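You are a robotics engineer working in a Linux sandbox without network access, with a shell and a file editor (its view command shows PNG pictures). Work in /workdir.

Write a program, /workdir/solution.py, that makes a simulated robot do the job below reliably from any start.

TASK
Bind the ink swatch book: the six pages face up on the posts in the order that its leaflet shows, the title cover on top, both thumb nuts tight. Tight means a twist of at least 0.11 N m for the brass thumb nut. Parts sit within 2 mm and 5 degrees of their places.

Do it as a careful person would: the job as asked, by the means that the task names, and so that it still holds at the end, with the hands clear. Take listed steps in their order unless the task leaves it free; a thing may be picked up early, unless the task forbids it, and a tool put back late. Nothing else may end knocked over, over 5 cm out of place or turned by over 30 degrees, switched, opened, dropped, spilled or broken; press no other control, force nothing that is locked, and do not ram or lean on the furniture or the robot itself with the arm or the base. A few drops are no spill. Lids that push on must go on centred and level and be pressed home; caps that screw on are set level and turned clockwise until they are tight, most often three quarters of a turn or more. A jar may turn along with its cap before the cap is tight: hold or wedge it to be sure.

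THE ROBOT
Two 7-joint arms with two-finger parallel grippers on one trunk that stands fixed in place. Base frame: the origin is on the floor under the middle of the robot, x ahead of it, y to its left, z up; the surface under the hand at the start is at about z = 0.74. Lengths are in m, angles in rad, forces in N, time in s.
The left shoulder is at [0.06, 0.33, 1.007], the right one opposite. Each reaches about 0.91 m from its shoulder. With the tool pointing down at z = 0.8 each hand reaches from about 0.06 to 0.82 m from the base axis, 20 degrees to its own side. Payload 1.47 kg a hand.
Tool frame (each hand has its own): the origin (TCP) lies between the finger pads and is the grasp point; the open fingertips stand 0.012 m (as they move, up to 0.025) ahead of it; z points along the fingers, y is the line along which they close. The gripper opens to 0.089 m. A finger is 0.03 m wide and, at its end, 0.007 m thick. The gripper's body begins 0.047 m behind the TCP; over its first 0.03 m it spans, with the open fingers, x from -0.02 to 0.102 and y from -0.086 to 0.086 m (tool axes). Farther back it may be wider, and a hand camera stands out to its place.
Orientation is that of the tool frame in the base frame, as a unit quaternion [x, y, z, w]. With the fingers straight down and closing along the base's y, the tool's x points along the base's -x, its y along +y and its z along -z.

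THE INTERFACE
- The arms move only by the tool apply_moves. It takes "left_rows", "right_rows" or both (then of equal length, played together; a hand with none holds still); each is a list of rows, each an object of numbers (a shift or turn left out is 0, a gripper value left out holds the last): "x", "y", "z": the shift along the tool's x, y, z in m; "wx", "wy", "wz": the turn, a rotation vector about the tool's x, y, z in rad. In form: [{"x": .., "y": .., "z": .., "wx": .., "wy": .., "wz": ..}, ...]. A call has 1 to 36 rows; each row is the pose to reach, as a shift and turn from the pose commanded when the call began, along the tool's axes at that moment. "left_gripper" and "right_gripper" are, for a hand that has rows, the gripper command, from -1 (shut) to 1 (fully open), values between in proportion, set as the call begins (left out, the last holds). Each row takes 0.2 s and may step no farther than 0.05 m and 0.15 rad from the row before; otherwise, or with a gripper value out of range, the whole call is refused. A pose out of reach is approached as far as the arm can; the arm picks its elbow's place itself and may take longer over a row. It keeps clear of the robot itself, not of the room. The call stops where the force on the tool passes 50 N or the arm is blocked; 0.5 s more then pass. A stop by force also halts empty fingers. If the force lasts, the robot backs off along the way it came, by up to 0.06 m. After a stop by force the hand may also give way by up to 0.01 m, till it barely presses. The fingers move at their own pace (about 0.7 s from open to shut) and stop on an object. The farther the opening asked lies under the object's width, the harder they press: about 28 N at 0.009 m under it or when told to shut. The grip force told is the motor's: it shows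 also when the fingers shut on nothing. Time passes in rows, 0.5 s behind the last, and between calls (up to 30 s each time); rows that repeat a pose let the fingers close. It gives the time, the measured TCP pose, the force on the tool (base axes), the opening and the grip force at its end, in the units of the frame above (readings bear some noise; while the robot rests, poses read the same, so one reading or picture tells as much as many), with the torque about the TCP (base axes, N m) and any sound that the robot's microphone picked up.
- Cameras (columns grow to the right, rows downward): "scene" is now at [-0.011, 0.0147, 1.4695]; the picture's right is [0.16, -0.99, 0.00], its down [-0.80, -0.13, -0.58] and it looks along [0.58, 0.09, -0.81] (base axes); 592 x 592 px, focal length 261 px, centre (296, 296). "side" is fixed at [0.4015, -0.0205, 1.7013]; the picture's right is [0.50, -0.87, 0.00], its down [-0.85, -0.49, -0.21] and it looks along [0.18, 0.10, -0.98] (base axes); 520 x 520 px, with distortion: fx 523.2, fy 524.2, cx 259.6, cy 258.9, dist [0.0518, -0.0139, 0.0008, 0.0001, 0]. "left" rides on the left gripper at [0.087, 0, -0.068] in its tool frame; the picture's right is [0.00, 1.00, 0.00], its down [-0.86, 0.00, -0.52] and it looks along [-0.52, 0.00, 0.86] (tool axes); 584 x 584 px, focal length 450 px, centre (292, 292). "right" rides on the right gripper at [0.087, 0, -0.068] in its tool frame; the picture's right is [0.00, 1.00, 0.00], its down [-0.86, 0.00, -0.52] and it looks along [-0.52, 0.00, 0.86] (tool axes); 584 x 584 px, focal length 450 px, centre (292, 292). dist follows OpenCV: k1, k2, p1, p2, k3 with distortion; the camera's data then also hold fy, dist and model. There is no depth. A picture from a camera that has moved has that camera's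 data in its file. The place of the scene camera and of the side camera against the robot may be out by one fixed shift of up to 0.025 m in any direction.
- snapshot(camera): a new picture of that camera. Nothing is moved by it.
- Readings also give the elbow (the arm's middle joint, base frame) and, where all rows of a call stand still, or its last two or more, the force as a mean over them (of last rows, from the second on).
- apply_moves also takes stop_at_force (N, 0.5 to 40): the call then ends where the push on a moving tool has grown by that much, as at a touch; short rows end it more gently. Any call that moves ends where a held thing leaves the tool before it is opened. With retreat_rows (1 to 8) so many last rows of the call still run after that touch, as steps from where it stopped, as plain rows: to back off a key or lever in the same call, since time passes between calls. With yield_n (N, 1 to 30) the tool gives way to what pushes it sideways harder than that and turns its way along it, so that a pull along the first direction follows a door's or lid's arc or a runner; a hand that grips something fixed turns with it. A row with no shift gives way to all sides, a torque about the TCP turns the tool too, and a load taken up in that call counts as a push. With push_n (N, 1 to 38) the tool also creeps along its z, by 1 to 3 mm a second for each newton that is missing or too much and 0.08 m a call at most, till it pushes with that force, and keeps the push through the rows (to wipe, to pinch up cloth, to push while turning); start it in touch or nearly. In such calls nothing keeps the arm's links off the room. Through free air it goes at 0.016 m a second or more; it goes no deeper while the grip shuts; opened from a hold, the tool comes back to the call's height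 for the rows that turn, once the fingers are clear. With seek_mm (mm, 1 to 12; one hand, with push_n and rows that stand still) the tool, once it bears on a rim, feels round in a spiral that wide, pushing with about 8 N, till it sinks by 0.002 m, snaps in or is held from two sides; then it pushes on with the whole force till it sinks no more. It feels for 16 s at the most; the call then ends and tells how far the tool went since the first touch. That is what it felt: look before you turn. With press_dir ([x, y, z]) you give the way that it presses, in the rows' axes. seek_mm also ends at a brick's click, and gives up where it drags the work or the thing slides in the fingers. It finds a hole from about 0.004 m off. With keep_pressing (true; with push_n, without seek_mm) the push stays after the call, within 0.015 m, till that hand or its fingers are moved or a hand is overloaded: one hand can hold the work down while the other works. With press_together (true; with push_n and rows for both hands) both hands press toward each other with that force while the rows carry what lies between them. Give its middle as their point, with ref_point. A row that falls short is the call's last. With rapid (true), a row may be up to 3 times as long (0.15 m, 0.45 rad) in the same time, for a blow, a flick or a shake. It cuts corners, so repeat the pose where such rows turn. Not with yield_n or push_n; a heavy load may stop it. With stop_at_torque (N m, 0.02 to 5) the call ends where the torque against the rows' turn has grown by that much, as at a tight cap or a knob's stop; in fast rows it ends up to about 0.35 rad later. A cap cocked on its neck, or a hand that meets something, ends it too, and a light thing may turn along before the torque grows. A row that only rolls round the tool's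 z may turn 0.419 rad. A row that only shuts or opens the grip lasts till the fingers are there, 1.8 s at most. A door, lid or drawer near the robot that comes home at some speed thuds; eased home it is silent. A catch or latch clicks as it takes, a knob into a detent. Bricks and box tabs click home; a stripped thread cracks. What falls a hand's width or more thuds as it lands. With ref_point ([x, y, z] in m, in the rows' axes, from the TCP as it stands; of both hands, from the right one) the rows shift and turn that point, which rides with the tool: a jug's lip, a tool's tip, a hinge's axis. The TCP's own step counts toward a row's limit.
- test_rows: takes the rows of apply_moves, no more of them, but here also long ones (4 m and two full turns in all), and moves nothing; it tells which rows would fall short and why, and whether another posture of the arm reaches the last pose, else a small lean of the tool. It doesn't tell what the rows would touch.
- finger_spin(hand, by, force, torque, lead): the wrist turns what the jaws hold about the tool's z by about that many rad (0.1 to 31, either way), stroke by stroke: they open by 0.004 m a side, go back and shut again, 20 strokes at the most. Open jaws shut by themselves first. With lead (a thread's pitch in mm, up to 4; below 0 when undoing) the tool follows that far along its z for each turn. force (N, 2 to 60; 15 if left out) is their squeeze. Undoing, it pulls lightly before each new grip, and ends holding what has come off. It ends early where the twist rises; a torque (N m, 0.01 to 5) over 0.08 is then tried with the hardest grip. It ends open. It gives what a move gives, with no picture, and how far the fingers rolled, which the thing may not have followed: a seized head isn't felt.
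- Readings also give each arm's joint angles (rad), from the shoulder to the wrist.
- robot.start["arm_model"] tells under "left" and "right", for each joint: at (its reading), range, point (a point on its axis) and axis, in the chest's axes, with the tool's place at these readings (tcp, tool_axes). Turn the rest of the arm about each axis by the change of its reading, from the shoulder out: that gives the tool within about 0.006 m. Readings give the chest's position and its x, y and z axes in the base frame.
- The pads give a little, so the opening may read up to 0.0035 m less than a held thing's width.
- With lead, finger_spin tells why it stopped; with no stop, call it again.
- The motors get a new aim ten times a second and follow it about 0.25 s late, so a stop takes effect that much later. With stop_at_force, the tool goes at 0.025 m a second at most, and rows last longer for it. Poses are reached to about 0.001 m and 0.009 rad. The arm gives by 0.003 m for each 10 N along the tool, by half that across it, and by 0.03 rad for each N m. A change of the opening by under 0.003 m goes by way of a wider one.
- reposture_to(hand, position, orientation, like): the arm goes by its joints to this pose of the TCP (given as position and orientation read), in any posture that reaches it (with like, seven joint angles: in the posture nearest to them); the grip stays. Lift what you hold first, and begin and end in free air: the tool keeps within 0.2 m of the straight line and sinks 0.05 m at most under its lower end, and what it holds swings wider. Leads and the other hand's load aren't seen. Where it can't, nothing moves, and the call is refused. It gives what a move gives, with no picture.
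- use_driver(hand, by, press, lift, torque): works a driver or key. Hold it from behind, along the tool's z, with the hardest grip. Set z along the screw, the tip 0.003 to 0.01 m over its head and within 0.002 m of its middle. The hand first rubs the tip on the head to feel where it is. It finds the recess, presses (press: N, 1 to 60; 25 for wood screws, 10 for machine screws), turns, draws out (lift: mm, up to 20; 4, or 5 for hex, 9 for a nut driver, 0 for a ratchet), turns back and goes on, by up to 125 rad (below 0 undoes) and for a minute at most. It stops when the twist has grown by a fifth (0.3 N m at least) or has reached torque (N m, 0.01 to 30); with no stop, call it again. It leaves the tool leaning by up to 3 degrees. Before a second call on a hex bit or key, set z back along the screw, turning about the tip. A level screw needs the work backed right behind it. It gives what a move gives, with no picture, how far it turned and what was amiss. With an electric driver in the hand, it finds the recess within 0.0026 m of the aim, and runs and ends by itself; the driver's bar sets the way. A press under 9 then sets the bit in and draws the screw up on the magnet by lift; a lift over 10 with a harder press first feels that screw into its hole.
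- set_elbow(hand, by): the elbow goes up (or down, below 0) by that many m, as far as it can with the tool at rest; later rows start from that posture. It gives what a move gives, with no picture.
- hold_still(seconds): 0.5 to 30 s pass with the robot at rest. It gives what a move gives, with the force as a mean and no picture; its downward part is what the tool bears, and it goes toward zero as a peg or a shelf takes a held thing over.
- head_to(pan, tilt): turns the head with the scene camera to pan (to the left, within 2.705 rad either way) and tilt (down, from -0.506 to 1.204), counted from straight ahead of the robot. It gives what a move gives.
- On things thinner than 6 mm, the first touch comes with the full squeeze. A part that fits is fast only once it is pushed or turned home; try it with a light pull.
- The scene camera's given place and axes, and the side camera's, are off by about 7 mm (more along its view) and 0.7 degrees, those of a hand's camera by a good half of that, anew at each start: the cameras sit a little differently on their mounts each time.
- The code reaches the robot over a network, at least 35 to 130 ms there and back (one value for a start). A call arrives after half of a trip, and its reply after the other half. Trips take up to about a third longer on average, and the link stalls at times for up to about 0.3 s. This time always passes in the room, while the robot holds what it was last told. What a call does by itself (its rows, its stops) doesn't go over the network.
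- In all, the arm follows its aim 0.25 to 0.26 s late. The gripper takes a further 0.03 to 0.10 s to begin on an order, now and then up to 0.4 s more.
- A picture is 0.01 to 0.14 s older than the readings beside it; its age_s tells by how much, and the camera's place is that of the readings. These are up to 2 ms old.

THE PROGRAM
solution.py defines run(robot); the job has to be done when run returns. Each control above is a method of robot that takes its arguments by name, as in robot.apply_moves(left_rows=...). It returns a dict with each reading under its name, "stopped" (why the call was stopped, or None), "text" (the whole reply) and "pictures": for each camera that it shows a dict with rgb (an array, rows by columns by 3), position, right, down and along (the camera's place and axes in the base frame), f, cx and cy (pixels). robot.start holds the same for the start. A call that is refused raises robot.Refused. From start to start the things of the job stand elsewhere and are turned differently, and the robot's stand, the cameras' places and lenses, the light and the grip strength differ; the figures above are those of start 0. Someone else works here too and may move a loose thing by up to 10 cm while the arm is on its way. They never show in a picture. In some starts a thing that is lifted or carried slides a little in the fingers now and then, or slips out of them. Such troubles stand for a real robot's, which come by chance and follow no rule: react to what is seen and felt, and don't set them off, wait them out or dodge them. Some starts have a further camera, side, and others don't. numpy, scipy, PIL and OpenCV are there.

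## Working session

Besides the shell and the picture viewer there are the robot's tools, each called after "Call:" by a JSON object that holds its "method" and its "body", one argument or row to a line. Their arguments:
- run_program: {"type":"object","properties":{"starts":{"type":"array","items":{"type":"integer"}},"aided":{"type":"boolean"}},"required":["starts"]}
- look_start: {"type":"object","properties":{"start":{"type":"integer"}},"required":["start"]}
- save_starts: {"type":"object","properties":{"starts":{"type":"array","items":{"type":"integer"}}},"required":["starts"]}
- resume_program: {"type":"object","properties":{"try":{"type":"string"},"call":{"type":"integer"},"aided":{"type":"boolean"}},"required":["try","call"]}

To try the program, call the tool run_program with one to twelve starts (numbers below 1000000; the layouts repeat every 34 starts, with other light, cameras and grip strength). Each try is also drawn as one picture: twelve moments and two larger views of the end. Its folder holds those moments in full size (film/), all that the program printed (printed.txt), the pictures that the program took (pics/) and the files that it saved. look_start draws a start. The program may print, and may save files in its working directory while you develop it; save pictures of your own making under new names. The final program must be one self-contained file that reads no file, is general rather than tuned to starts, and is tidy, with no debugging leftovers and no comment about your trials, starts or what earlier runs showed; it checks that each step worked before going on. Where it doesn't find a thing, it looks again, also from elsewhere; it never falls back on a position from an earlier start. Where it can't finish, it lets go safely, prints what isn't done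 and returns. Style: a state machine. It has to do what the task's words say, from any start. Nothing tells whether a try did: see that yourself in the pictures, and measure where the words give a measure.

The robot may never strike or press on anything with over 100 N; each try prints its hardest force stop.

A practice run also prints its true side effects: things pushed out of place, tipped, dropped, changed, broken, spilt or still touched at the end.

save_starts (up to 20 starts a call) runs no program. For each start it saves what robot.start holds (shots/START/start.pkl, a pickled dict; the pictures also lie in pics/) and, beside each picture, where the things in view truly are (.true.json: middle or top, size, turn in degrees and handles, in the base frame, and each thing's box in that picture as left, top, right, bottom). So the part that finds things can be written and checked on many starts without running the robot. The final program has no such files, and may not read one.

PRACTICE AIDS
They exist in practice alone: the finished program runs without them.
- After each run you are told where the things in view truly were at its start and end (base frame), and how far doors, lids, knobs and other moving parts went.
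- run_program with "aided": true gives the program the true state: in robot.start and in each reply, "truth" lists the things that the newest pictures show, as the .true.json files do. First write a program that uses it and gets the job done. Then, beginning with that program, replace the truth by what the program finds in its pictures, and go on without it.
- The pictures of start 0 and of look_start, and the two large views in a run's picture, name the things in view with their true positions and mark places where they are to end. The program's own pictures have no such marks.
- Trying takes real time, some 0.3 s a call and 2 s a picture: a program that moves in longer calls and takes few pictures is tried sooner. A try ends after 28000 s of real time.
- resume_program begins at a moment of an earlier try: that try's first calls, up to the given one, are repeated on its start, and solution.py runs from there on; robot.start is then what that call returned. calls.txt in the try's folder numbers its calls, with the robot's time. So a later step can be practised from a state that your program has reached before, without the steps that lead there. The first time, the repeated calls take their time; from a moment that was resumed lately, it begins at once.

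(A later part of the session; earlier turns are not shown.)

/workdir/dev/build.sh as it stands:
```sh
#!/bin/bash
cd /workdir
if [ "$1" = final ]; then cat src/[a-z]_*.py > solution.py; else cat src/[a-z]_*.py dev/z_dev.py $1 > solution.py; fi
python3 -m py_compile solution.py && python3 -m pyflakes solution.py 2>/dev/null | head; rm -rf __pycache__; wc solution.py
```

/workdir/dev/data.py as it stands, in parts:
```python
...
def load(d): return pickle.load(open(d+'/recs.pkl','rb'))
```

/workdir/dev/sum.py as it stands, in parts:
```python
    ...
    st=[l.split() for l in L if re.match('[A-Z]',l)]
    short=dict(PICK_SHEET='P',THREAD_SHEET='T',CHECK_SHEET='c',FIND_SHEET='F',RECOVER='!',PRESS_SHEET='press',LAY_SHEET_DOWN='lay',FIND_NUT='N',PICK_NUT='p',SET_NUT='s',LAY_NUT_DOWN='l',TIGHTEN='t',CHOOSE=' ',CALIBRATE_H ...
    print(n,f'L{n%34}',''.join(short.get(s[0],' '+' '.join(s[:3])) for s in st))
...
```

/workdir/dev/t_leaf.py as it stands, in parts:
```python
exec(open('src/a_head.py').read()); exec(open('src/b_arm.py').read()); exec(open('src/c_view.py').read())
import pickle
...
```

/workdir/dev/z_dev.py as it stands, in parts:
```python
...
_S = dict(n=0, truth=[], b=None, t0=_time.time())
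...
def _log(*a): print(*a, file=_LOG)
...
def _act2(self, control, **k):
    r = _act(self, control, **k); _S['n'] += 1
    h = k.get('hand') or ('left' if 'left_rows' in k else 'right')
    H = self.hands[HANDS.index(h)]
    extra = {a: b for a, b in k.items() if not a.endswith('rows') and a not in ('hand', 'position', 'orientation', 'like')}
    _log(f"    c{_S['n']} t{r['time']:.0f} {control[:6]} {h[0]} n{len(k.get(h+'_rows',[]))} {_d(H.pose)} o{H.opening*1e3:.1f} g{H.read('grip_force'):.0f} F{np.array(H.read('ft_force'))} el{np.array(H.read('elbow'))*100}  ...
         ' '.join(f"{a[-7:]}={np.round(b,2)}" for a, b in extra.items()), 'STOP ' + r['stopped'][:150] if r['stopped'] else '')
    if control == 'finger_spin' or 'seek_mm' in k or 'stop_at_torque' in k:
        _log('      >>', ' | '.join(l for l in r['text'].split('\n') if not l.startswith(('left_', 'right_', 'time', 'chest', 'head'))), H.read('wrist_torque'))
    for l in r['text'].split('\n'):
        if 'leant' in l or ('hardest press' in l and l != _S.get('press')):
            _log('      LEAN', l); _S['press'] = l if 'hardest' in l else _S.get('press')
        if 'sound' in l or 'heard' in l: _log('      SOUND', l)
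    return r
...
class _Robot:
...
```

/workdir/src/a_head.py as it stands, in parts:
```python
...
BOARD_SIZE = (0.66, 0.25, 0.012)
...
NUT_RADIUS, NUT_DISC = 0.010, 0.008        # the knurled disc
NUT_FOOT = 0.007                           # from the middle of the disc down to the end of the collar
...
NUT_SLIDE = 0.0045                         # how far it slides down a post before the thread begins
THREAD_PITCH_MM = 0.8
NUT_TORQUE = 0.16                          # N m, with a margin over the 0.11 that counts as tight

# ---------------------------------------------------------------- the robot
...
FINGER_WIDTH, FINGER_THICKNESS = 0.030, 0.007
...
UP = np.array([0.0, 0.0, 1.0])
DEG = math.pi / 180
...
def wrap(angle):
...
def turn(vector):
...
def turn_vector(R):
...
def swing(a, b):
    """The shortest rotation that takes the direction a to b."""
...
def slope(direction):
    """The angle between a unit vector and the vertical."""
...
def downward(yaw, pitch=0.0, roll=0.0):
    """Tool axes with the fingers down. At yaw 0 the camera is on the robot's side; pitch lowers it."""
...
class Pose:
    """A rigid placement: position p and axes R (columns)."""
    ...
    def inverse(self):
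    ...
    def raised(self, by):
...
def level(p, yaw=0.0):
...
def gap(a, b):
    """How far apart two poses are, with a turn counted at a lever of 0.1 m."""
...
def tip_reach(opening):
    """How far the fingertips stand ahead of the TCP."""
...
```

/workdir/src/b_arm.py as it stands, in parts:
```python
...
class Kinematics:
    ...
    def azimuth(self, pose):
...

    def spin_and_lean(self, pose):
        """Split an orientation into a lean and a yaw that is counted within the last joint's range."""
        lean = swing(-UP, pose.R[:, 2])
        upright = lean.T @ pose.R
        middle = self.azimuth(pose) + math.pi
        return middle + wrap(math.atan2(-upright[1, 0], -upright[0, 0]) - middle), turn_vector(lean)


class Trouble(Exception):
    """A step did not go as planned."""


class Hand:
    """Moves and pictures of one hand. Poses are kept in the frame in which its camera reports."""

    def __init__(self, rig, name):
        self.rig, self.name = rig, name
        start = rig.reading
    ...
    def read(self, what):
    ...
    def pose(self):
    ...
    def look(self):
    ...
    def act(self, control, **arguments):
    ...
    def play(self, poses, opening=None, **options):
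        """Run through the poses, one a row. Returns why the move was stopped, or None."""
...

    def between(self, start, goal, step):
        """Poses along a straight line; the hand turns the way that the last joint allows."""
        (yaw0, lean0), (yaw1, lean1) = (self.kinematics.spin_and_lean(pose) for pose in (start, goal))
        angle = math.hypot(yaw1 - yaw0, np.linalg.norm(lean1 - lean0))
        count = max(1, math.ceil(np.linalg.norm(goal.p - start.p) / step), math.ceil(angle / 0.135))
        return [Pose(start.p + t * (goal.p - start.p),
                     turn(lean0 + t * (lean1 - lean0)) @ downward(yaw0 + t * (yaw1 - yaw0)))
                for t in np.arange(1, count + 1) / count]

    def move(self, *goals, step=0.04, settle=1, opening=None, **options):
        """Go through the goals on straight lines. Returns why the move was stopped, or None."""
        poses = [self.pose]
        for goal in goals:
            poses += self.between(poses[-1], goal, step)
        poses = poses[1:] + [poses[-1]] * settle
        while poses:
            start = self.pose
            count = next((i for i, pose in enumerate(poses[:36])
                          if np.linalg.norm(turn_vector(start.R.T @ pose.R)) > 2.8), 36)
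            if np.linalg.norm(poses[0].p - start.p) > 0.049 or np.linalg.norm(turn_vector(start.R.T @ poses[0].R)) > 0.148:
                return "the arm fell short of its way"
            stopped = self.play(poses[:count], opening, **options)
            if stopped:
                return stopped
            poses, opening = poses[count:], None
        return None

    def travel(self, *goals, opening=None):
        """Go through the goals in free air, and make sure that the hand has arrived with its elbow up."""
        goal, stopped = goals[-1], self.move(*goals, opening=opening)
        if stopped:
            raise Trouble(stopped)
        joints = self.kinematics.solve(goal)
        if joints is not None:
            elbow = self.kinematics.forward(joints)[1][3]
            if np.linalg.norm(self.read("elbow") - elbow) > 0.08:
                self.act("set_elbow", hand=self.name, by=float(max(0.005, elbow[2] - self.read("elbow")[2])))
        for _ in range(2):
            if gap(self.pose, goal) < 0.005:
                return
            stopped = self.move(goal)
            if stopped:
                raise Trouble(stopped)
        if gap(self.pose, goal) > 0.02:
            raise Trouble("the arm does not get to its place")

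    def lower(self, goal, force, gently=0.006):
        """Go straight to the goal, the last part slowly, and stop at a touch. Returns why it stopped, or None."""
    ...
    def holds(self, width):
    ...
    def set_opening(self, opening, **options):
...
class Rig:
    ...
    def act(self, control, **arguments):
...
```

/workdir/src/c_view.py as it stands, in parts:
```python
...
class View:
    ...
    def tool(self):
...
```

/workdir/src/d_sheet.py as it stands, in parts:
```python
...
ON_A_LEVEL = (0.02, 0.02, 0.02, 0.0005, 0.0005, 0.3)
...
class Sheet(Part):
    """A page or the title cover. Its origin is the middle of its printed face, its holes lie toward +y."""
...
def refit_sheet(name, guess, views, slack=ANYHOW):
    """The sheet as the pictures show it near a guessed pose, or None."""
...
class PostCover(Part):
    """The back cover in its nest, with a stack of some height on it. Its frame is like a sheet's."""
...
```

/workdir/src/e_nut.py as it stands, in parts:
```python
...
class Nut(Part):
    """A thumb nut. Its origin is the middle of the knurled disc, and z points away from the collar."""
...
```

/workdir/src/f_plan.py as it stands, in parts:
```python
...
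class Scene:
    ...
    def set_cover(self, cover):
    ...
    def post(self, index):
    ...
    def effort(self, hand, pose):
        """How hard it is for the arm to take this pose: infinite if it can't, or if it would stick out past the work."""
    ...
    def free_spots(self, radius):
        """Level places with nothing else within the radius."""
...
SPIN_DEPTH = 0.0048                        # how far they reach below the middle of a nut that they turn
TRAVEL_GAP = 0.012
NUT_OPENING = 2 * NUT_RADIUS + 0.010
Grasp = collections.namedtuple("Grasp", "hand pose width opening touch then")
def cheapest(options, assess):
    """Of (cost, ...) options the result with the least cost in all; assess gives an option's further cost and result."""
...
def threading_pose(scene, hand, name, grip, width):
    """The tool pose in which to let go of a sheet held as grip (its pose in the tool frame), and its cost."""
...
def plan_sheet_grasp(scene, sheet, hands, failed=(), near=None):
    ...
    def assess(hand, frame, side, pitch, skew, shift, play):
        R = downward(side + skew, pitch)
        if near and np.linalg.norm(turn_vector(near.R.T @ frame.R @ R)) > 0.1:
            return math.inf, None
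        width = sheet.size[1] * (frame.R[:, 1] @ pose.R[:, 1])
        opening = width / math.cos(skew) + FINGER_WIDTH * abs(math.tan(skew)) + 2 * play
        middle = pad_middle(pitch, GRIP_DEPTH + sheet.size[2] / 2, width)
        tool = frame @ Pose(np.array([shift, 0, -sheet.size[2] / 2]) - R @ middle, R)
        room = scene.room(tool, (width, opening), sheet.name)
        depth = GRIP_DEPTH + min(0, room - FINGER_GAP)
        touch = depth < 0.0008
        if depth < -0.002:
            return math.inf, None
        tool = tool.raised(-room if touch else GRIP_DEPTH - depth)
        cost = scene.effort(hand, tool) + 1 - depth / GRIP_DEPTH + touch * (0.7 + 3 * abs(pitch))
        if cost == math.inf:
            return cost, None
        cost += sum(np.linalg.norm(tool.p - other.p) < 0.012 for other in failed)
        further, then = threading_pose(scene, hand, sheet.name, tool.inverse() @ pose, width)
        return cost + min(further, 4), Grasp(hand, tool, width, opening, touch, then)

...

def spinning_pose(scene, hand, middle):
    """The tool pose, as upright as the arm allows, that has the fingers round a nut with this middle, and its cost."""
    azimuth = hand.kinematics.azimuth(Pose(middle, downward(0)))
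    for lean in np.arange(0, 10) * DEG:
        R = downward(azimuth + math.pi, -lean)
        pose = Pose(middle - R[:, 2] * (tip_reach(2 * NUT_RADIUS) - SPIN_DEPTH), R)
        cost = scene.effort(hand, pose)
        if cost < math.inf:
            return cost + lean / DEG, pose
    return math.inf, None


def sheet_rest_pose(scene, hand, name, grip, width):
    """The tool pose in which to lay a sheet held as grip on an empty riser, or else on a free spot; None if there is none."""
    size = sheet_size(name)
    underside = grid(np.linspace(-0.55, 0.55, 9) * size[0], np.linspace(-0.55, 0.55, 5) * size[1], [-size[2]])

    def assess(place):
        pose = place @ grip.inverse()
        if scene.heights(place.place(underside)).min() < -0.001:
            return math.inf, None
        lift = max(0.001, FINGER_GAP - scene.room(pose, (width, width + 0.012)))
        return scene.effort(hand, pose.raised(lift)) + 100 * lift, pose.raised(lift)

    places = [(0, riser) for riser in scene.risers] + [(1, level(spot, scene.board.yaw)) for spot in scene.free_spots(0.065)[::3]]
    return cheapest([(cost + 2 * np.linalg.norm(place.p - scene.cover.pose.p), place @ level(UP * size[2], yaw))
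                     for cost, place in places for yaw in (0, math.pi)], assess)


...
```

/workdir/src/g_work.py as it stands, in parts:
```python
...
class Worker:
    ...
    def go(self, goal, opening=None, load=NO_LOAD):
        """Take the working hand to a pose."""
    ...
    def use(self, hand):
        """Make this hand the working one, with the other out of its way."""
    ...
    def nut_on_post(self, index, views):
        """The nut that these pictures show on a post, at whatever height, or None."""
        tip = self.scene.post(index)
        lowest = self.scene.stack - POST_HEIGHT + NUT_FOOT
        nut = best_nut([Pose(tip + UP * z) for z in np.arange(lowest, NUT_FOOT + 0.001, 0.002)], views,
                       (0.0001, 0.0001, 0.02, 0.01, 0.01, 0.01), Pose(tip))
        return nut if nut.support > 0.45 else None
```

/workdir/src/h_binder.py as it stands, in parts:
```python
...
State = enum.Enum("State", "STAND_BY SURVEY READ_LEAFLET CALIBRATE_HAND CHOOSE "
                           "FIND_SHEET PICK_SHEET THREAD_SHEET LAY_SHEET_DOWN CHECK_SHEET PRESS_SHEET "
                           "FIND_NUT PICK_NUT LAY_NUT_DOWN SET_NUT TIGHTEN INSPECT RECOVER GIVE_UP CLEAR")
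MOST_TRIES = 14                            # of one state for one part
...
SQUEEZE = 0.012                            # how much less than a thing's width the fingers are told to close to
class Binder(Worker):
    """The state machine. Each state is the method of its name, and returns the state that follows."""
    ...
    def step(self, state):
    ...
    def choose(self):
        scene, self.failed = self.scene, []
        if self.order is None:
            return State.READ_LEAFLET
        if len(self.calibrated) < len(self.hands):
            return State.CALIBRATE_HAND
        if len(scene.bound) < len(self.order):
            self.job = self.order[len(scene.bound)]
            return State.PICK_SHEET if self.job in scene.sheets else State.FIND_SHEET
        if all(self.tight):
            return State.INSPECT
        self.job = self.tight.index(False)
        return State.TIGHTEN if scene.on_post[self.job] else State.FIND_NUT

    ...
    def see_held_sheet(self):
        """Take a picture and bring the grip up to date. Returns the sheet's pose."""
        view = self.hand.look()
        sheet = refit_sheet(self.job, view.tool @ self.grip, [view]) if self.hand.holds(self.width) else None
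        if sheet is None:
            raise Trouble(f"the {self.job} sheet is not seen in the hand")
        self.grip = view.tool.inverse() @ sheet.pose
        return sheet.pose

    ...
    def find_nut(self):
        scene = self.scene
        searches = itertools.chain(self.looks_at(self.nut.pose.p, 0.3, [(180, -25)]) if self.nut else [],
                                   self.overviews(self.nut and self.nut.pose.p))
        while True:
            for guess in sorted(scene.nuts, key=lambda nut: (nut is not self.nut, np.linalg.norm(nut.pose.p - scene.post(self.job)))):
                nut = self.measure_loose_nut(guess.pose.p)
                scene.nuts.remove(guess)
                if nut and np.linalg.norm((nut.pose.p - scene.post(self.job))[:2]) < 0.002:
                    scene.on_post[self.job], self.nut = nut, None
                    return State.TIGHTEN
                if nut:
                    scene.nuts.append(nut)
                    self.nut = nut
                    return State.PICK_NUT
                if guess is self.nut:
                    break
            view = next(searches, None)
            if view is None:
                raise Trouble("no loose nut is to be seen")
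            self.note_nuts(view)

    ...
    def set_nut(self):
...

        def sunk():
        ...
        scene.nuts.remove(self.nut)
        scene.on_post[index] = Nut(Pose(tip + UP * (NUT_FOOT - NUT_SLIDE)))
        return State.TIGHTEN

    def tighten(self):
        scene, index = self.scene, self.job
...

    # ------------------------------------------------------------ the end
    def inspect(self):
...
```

```bash
cd /workdir; python3 - <<'E'
import re
def sub(path, old, new):
    s=open(path).read(); assert s.count(old)==1,(path,old[:60],s.count(old)); open(path,'w').write(s.replace(old,new))

# --- arm: count the yaw on the branch that the last joint is really on
sub('src/b_arm.py','''
    def spin_and_lean(self, pose):
        """Split an orientation into a lean and a yaw that is counted within the last joint's range."""
        lean = swing(-UP, pose.R[:, 2])
        upright = lean.T @ pose.R
        middle = self.azimuth(pose) + math.pi
        return middle + wrap(math.atan2(-upright[1, 0], -upright[0, 0]) - middle), turn_vector(lean)


class Trouble(Exception):
    """A step did not go as planned."""
''','''

class Trouble(Exception):
    """A step did not go as planned."""


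class Stuck(Trouble):
    """The arm did not get where it was sent."""
''')
sub('src/b_arm.py','''    def between(self, start, goal, step):
        """Poses along a straight line; the hand turns the way that the last joint allows."""
        (yaw0, lean0), (yaw1, lean1) = (self.kinematics.spin_and_lean(pose) for pose in (start, goal))
''','''    def spin_and_lean(self, pose):
        """Split an orientation into a lean and a yaw that is counted within the last joint's range."""
        lean, middle = swing(-UP, pose.R[:, 2]), self.kinematics.azimuth(pose) + math.pi
        if gap(pose, self.pose) < 0.002 or np.linalg.norm(turn_vector(pose.R.T @ self.pose.R)) < 0.1:
            middle -= 0.5 * self.kinematics.sign * self.read("joint angles")[6]
        upright = lean.T @ pose.R
        return middle + wrap(math.atan2(-upright[1, 0], -upright[0, 0]) - middle), turn_vector(lean)

    def between(self, start, goal, step):
        """Poses along a straight line; the hand turns the way that the last joint allows."""
        (yaw0, lean0), (yaw1, lean1) = self.spin_and_lean(start), self.spin_and_lean(goal)
''')
sub('src/b_arm.py','''        if gap(pose, self.pose) < 0.002 or np.linalg.norm(turn_vector(pose.R.T @ self.pose.R)) < 0.1:
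''','''        if np.linalg.norm(pose.p[:2] - self.pose.p[:2]) < 0.02 and np.trace(pose.R.T @ self.pose.R) > 2.99:
''')
sub('src/b_arm.py','''                return "the arm fell short of its way"''','''                raise Stuck("the arm fell short of its way")''')
sub('src/b_arm.py','''            raise Trouble("the arm does not get to its place")''','''            raise Stuck("the arm does not get to its place")''')

# --- plan
s=open('src/f_plan.py').read()
a=s.index('def spinning_pose'); b=s.index('def sheet_rest_pose')
s=s[:a]+'''def round_nut(middle, R, angle=0.0):
    """The tool pose with these axes, swung about the vertical by the angle, that has the fingers round an upright nut."""
    depth = SPIN_DEPTH - FINGER_WIDTH / 2 * abs(R[2, 0])
    R = turn(UP * angle) @ R
    return Pose(middle - R[:, 2] * (tip_reach(2 * NUT_RADIUS) - depth), R)


def plan_turning(scene, hands, middle):
    """A hand and its axes in the middle of a stroke that turns a nut: upright if an arm gets there so. Else None."""
    def assess(hand, lean):
        R = downward(hand.kinematics.azimuth(Pose(middle, downward(0))) + math.pi, -lean)
        return max(scene.effort(hand, round_nut(middle, R, angle)) for angle in (-STROKE / 2, 0, STROKE / 2)), (hand, R)

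    return cheapest([(0.5 * rank + (lean > 0) + 0.05 * lean, hand, lean * DEG)
                     for (rank, hand), lean in itertools.product(enumerate(hands), (0, 6, 9, 12, 15))], assess)


'''+s[b:]
s=s.replace("TRAVEL_GAP = 0.012\n","STROKE = 2.1                               # how far they turn it with one grip\nTRAVEL_GAP = 0.012\n")
open('src/f_plan.py','w').write(s)
sub('src/f_plan.py','''        further, then = threading_pose(scene, hand, sheet.name, tool.inverse() @ pose, width)
''','''        further, then = max((threading_pose(scene, hand, sheet.name, tool.inverse() @ pose @ level([0, 0, 0], squared), width)
                             for squared in {0.0, skew}), key=lambda item: item[0])
''')

sub('src/g_work.py','''                       (0.0001, 0.0001, 0.02, 0.01, 0.01, 0.01), Pose(tip))''','''                       (0.0006, 0.0006, 0.02, 0.01, 0.01, 0.01), Pose(tip))''')

s=open('src/h_binder.py').read()
a=s.index('    def tighten(self)'); b=s.index('    # ------------------------------------------------------------ the end')
s=s[:a]+'''    def reach_round_nut(self):
        """Put the open fingers round the nut on the post. Returns the tool's axes, or None if no nut is there."""
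        scene, index = self.scene, self.job
        plan = plan_turning(scene, self.hands, scene.on_post[index].pose.p)
        if plan is None:
            raise Trouble("a post is out of reach")
        hand, R = plan
        self.use(hand)
        self.go(round_nut(scene.on_post[index].pose.p, R).raised(0.02), NUT_OPENING)
        self.nut, scene.on_post[index] = scene.on_post[index], self.nut_on_post(index, [hand.look()])
        if scene.on_post[index] is None:
            scene.nuts.append(self.nut)
            return None
        self.nut = None
        if hand.lower(round_nut(scene.on_post[index].pose.p, R), 4):
            raise Trouble("the fingers don't get round a nut")
        return R

    def spin_nut(self):
        """Run the nut down with the wrist alone, which needs an upright hand."""
        R, hand = self.reach_round_nut(), self.hand
        if R is None:
            return State.FIND_NUT
        if slope(-R[:, 2]) > DEG:
            return State.TIGHTEN
        stopped = hand.act("finger_spin", hand=hand.name, by=31.0, force=15, torque=NUT_TORQUE, lead=THREAD_PITCH_MM)["stopped"]
        hand.travel(hand.pose.raised(0.02))
        return State.TIGHTEN if stopped else State.SPIN_NUT

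    def tighten(self):
        """Turn the nut stroke by stroke, pressing lightly, till the twist at the wrist says that it is tight."""
        R, hand = self.reach_round_nut(), self.hand
        if R is None:
            return State.FIND_NUT
        middle = self.scene.on_post[self.job].pose.p

        def arc(start, end):
            return [round_nut(middle, R, angle) for angle in np.linspace(start, end, math.ceil(abs(end - start) / 0.13) + 1)[1:]]
        for stroke in range(6):
            if hand.play(arc(-STROKE / 2 if stroke else 0, STROKE / 2)):
                raise Trouble("the fingers don't get round a nut")
            hand.set_opening(2 * NUT_RADIUS - SQUEEZE)
            if not hand.holds(2 * NUT_RADIUS):
                raise Trouble("the fingers don't hold the nut")
            stopped = hand.play(arc(STROKE / 2, -STROKE / 2), stop_at_torque=NUT_TORQUE, push_n=3, press_dir=(-hand.pose.R[2]).tolist())
            self.tight[self.job] = bool(stopped) and self.twist() > TIGHT
            hand.set_opening(NUT_OPENING)
            if stopped:
                break
            middle = middle - UP * STROKE / (2 * math.pi) * THREAD_PITCH_MM / 1000
        hand.travel(hand.pose.raised(0.02))
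        return State.CHOOSE if self.tight[self.job] else State.TIGHTEN

    def twist(self):
        """The torque with which the held nut stands against a clockwise turn, as a mean of several readings."""
        return np.mean([self.hand.act("hold_still", seconds=0.5)[f"{self.hand.name}_wrist_torque"][2] for _ in range(5)])

'''+s[b:]
s=s.replace("SET_NUT TIGHTEN INSPECT","SET_NUT SPIN_NUT TIGHTEN INSPECT")
s=s.replace("return State.TIGHTEN if scene.on_post[self.job] else State.FIND_NUT","return State.SPIN_NUT if scene.on_post[self.job] else State.FIND_NUT")
s=s.replace("""                    scene.on_post[self.job], self.nut = nut, None
                    return State.TIGHTEN""","""                    scene.on_post[self.job], self.nut = nut, None
                    return State.SPIN_NUT""")
s=s.replace("""(NUT_FOOT - NUT_SLIDE)))
        return State.TIGHTEN""","""(NUT_FOOT - NUT_SLIDE)))
        return State.SPIN_NUT""")
old=s[s.index("        view = self.hand.look()\n        sheet = refit_sheet(self.job, view.tool @ self.grip"):s.index("        if sheet is None:\n            raise Trouble(f\"the {self.job} sheet is not seen in the hand")]
s=s.replace(old,'''        view = self.hand.look()
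        guesses = [view.tool @ self.grip @ level([x, 0, 0], yaw) for x in (0, -0.01, 0.01) for yaw in (0, -0.2, 0.2, -0.35, 0.35)]
        fits = (refit_sheet(self.job, guess, [view]) for guess in guesses)
        sheet = next(filter(None, fits), None) if self.hand.holds(self.width) else None
''')
open('src/h_binder.py','w').write(s)
sub('src/a_head.py','NUT_TORQUE = 0.16                          # N m, with a margin over the 0.11 that counts as tight\n','TIGHT = 0.11                               # N m\nNUT_TORQUE = 0.16                          # N m, what the nuts are turned to\n')

sub('dev/z_dev.py',"h = k.get('hand') or ('left' if 'left_rows' in k else 'right')","h = k.get('hand') or ('left' if 'left_rows' in k else 'right' if 'right_rows' in k else _S.get('h', 'left')); _S['h'] = h")
sub('dev/z_dev.py',"if control == 'finger_spin' or","if control in ('finger_spin', 'hold_still') or")
sub('dev/z_dev.py',"q{np.array(H.read('joint angles'))[:3]}","q{np.array(H.read('joint angles'))[[0,1,2,6]]}")
sub('dev/sum.py',"TIGHTEN='t',","TIGHTEN='t',SPIN_NUT='o',")
E
cat > dev/resume.py <<'E'


# ---- dev: go on from a saved state of an earlier run
import glob as _glob, os as _os
def _restore(robot):
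    now = robot.start['time']
    for d, call in _json.load(open('/workdir/dev/resume.json')):
        t = float([l for l in open(f'/workdir/runs/{d}/calls.txt') if l.split()[0] == str(call)][0].split()[1])
        if abs(t - now) < 1.0: break
    else: raise SystemExit(f'no match {now}')
    s = _pickle.load(open(f'/workdir/runs/{d}/s{call:03d}.pkl', 'rb'))
    first = _pickle.load(open('/workdir/shots/0/start.pkl', 'rb'))
    r = _Robot(robot); r.start = {**first, **robot.start}
    b = Binder(r); sc = b.scene
    sc.set_cover(PostCover(Pose(*s['cover']), ON_A_LEVEL)); sc.leaflet_foot = s['foot']
    sc.risers = [Pose(*x) for x in s['risers']]; sc.sheets = {n: Sheet(n, Pose(*x)) for n, x in s['sheets'].items()}
    sc.bound = s['bound']; sc.nuts = [Nut(Pose(*x)) for x in s['nuts']]; sc.on_post = [x and Nut(Pose(*x)) for x in s['on_post']]
    for h in b.rig.hands:
        mp, mR, h.frame_error, h.offset = s['hands'][h.name]; h.mount_error = Pose(mp, mR)
        h.parking.p[1] = sc.board.p[1] + h.side * (BOARD_SIZE[0] / 2 + 0.05)
        if h.name == s['hand']: b.hand = h
    b.calibrated = list(b.rig.hands); b.order = s['order']; b.tight = s['tight']; b.job = s['job']; b.width = s['width']
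    b.grip = s['grip'] and Pose(*s['grip']); _S['n'] = call
    _log('RESUMED', d, call, s['state'])
    return b, State[s['state']]
def run(robot):
    b, state = _restore(robot)
    try:
        state = _hook(b, state) if '_hook' in globals() else state
        while state: state = b.step(state)
    except Exception: _log(_tb.format_exc()); print('CRASH', _tb.format_exc()[-300:])
    _log(f"END t{b.rig.reading['time']:.0f} real{_time.time()-_S['t0']:.0f}")
E
echo '[["013_start7",258],["013_start1",205],["013_start26",174]]' > dev/resume.json; ls runs/013_start7/s25* runs/013_start1/s20*; dev/build.sh dev/resume.py; sed -n 258p runs/013_start7/calls.txt
```

```text
runs/013_start1/s205.pkl
runs/013_start1/s206.pkl
runs/013_start1/s207.pkl
runs/013_start7/s250.pkl
runs/013_start7/s258.pkl
  2025  11742 101235 solution.py
258 503.1 s apply_moves
```

```bash
cd /workdir; sed -i 's/middle -= 0.5 \* self.kinematics.sign/middle -= self.kinematics.sign/' src/b_arm.py; dev/build.sh dev/resume.py
```

```text
  2025  11740 101229 solution.py
```

Call:
{"method": "resume_program", "body": {
  "try": "013_start7",
  "call": 258,
  "aided": true
}}

```text
start 7: the program crashed; ended at 440 s after 0 calls; force stops 0; side effects: none; picture: runs/014_start7/film.png
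truly, at the start (base frame, m): black swatch page middle [0.69, -0.18, 0.761], turned 3.0 degrees; purple swatch page middle [0.69, 0.135, 0.761], turned -2.0 degrees; blue swatch page middle [0.69, -0.265, 0.761], turned 178.0 degrees; teal swatch page middle [0.69, 0.305, 0.761], turned 1.0 degrees; green swatch page middle [0.69, 0.22, 0.761], turned -178.0 degrees; red swatch page middle [0.69, -0.095, 0.761], turned -3.0 degrees; title cover middle [0.81, 0.1, 0.761], turned -93.0 degrees; brass thumb nut middle [0.555, 0.084, 0.745], turned 69.0 degrees; brass thumb nut middle [0.602, -0.287, 0.748], turned -101.0 degrees; post cover middle [0.7, 0.02, 0.767], turned -90.0 degrees; grey project board middle [0.735, 0.02, 0.75], turned -90.0 degrees
truly, at the end (base frame, m): black swatch page middle [0.699, 0.022, 0.756], turned -90.0 degrees; purple swatch page middle [0.699, 0.021, 0.759], turned -90.0 degrees; blue swatch page middle [0.7, 0.022, 0.761], turned -91.0 degrees; teal swatch page middle [0.7, 0.021, 0.763], turned -91.0 degrees; green swatch page middle [0.7, 0.021, 0.766], turned -91.0 degrees; red swatch page middle [0.7, 0.021, 0.768], turned -91.0 degrees; title cover middle [0.691, 0.079, 0.77], turned 162.0 degrees; brass thumb nut middle [0.717, 0.053, 0.781], turned -11.0 degrees; brass thumb nut middle [0.588, -0.294, 0.745], turned -98.0 degrees; post cover middle [0.7, 0.021, 0.767], turned -90.0 degrees; grey project board middle [0.735, 0.02, 0.75], turned -90.0 degrees; swatch book leaflet middle [1.007, 0.052, 0.873], turned -86.0 degrees
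no match 439.9
```

```bash
cd /workdir; cat > dev/ex9.py <<'E'


# ---- dev: touch the board after calibrating
_ch = Binder.calibrate_hand
def _ch2(self):
    r = _ch(self); sc, h = self.scene, self.hand
    spot = min(sc.free_spots(0.035), key=lambda p: np.linalg.norm(p - sc.cover.pose.p - [-0.05, 0.1 * h.side, 0]) + 10 * abs(p[2] - sc.board.p[2]))
    P = Pose(spot + UP * tip_reach(0), downward(h.kinematics.azimuth(Pose(spot, downward(0))) + math.pi))
    self.go(P.raised(0.012), 0.0); h.set_opening(0.0)
    h.lower(P.raised(-0.006), 2, 0.012); z = h.pose.p[2]; h.look()
    _log(f"      TOUCH {h.name} finger-minus-camera {(z - P.p[2])*1e3:.1f} {(h.pose.p[2] - P.p[2])*1e3:.1f} board {sc.board.p[2]*1e3:.1f} fe {h.frame_error*1e3} spot {spot*1e3}")
    h.travel(P.raised(0.04))
    return r
Binder.calibrate_hand = _ch2
E
dev/build.sh dev/ex9.py
```

```text
  2007  11617 100211 solution.py
```

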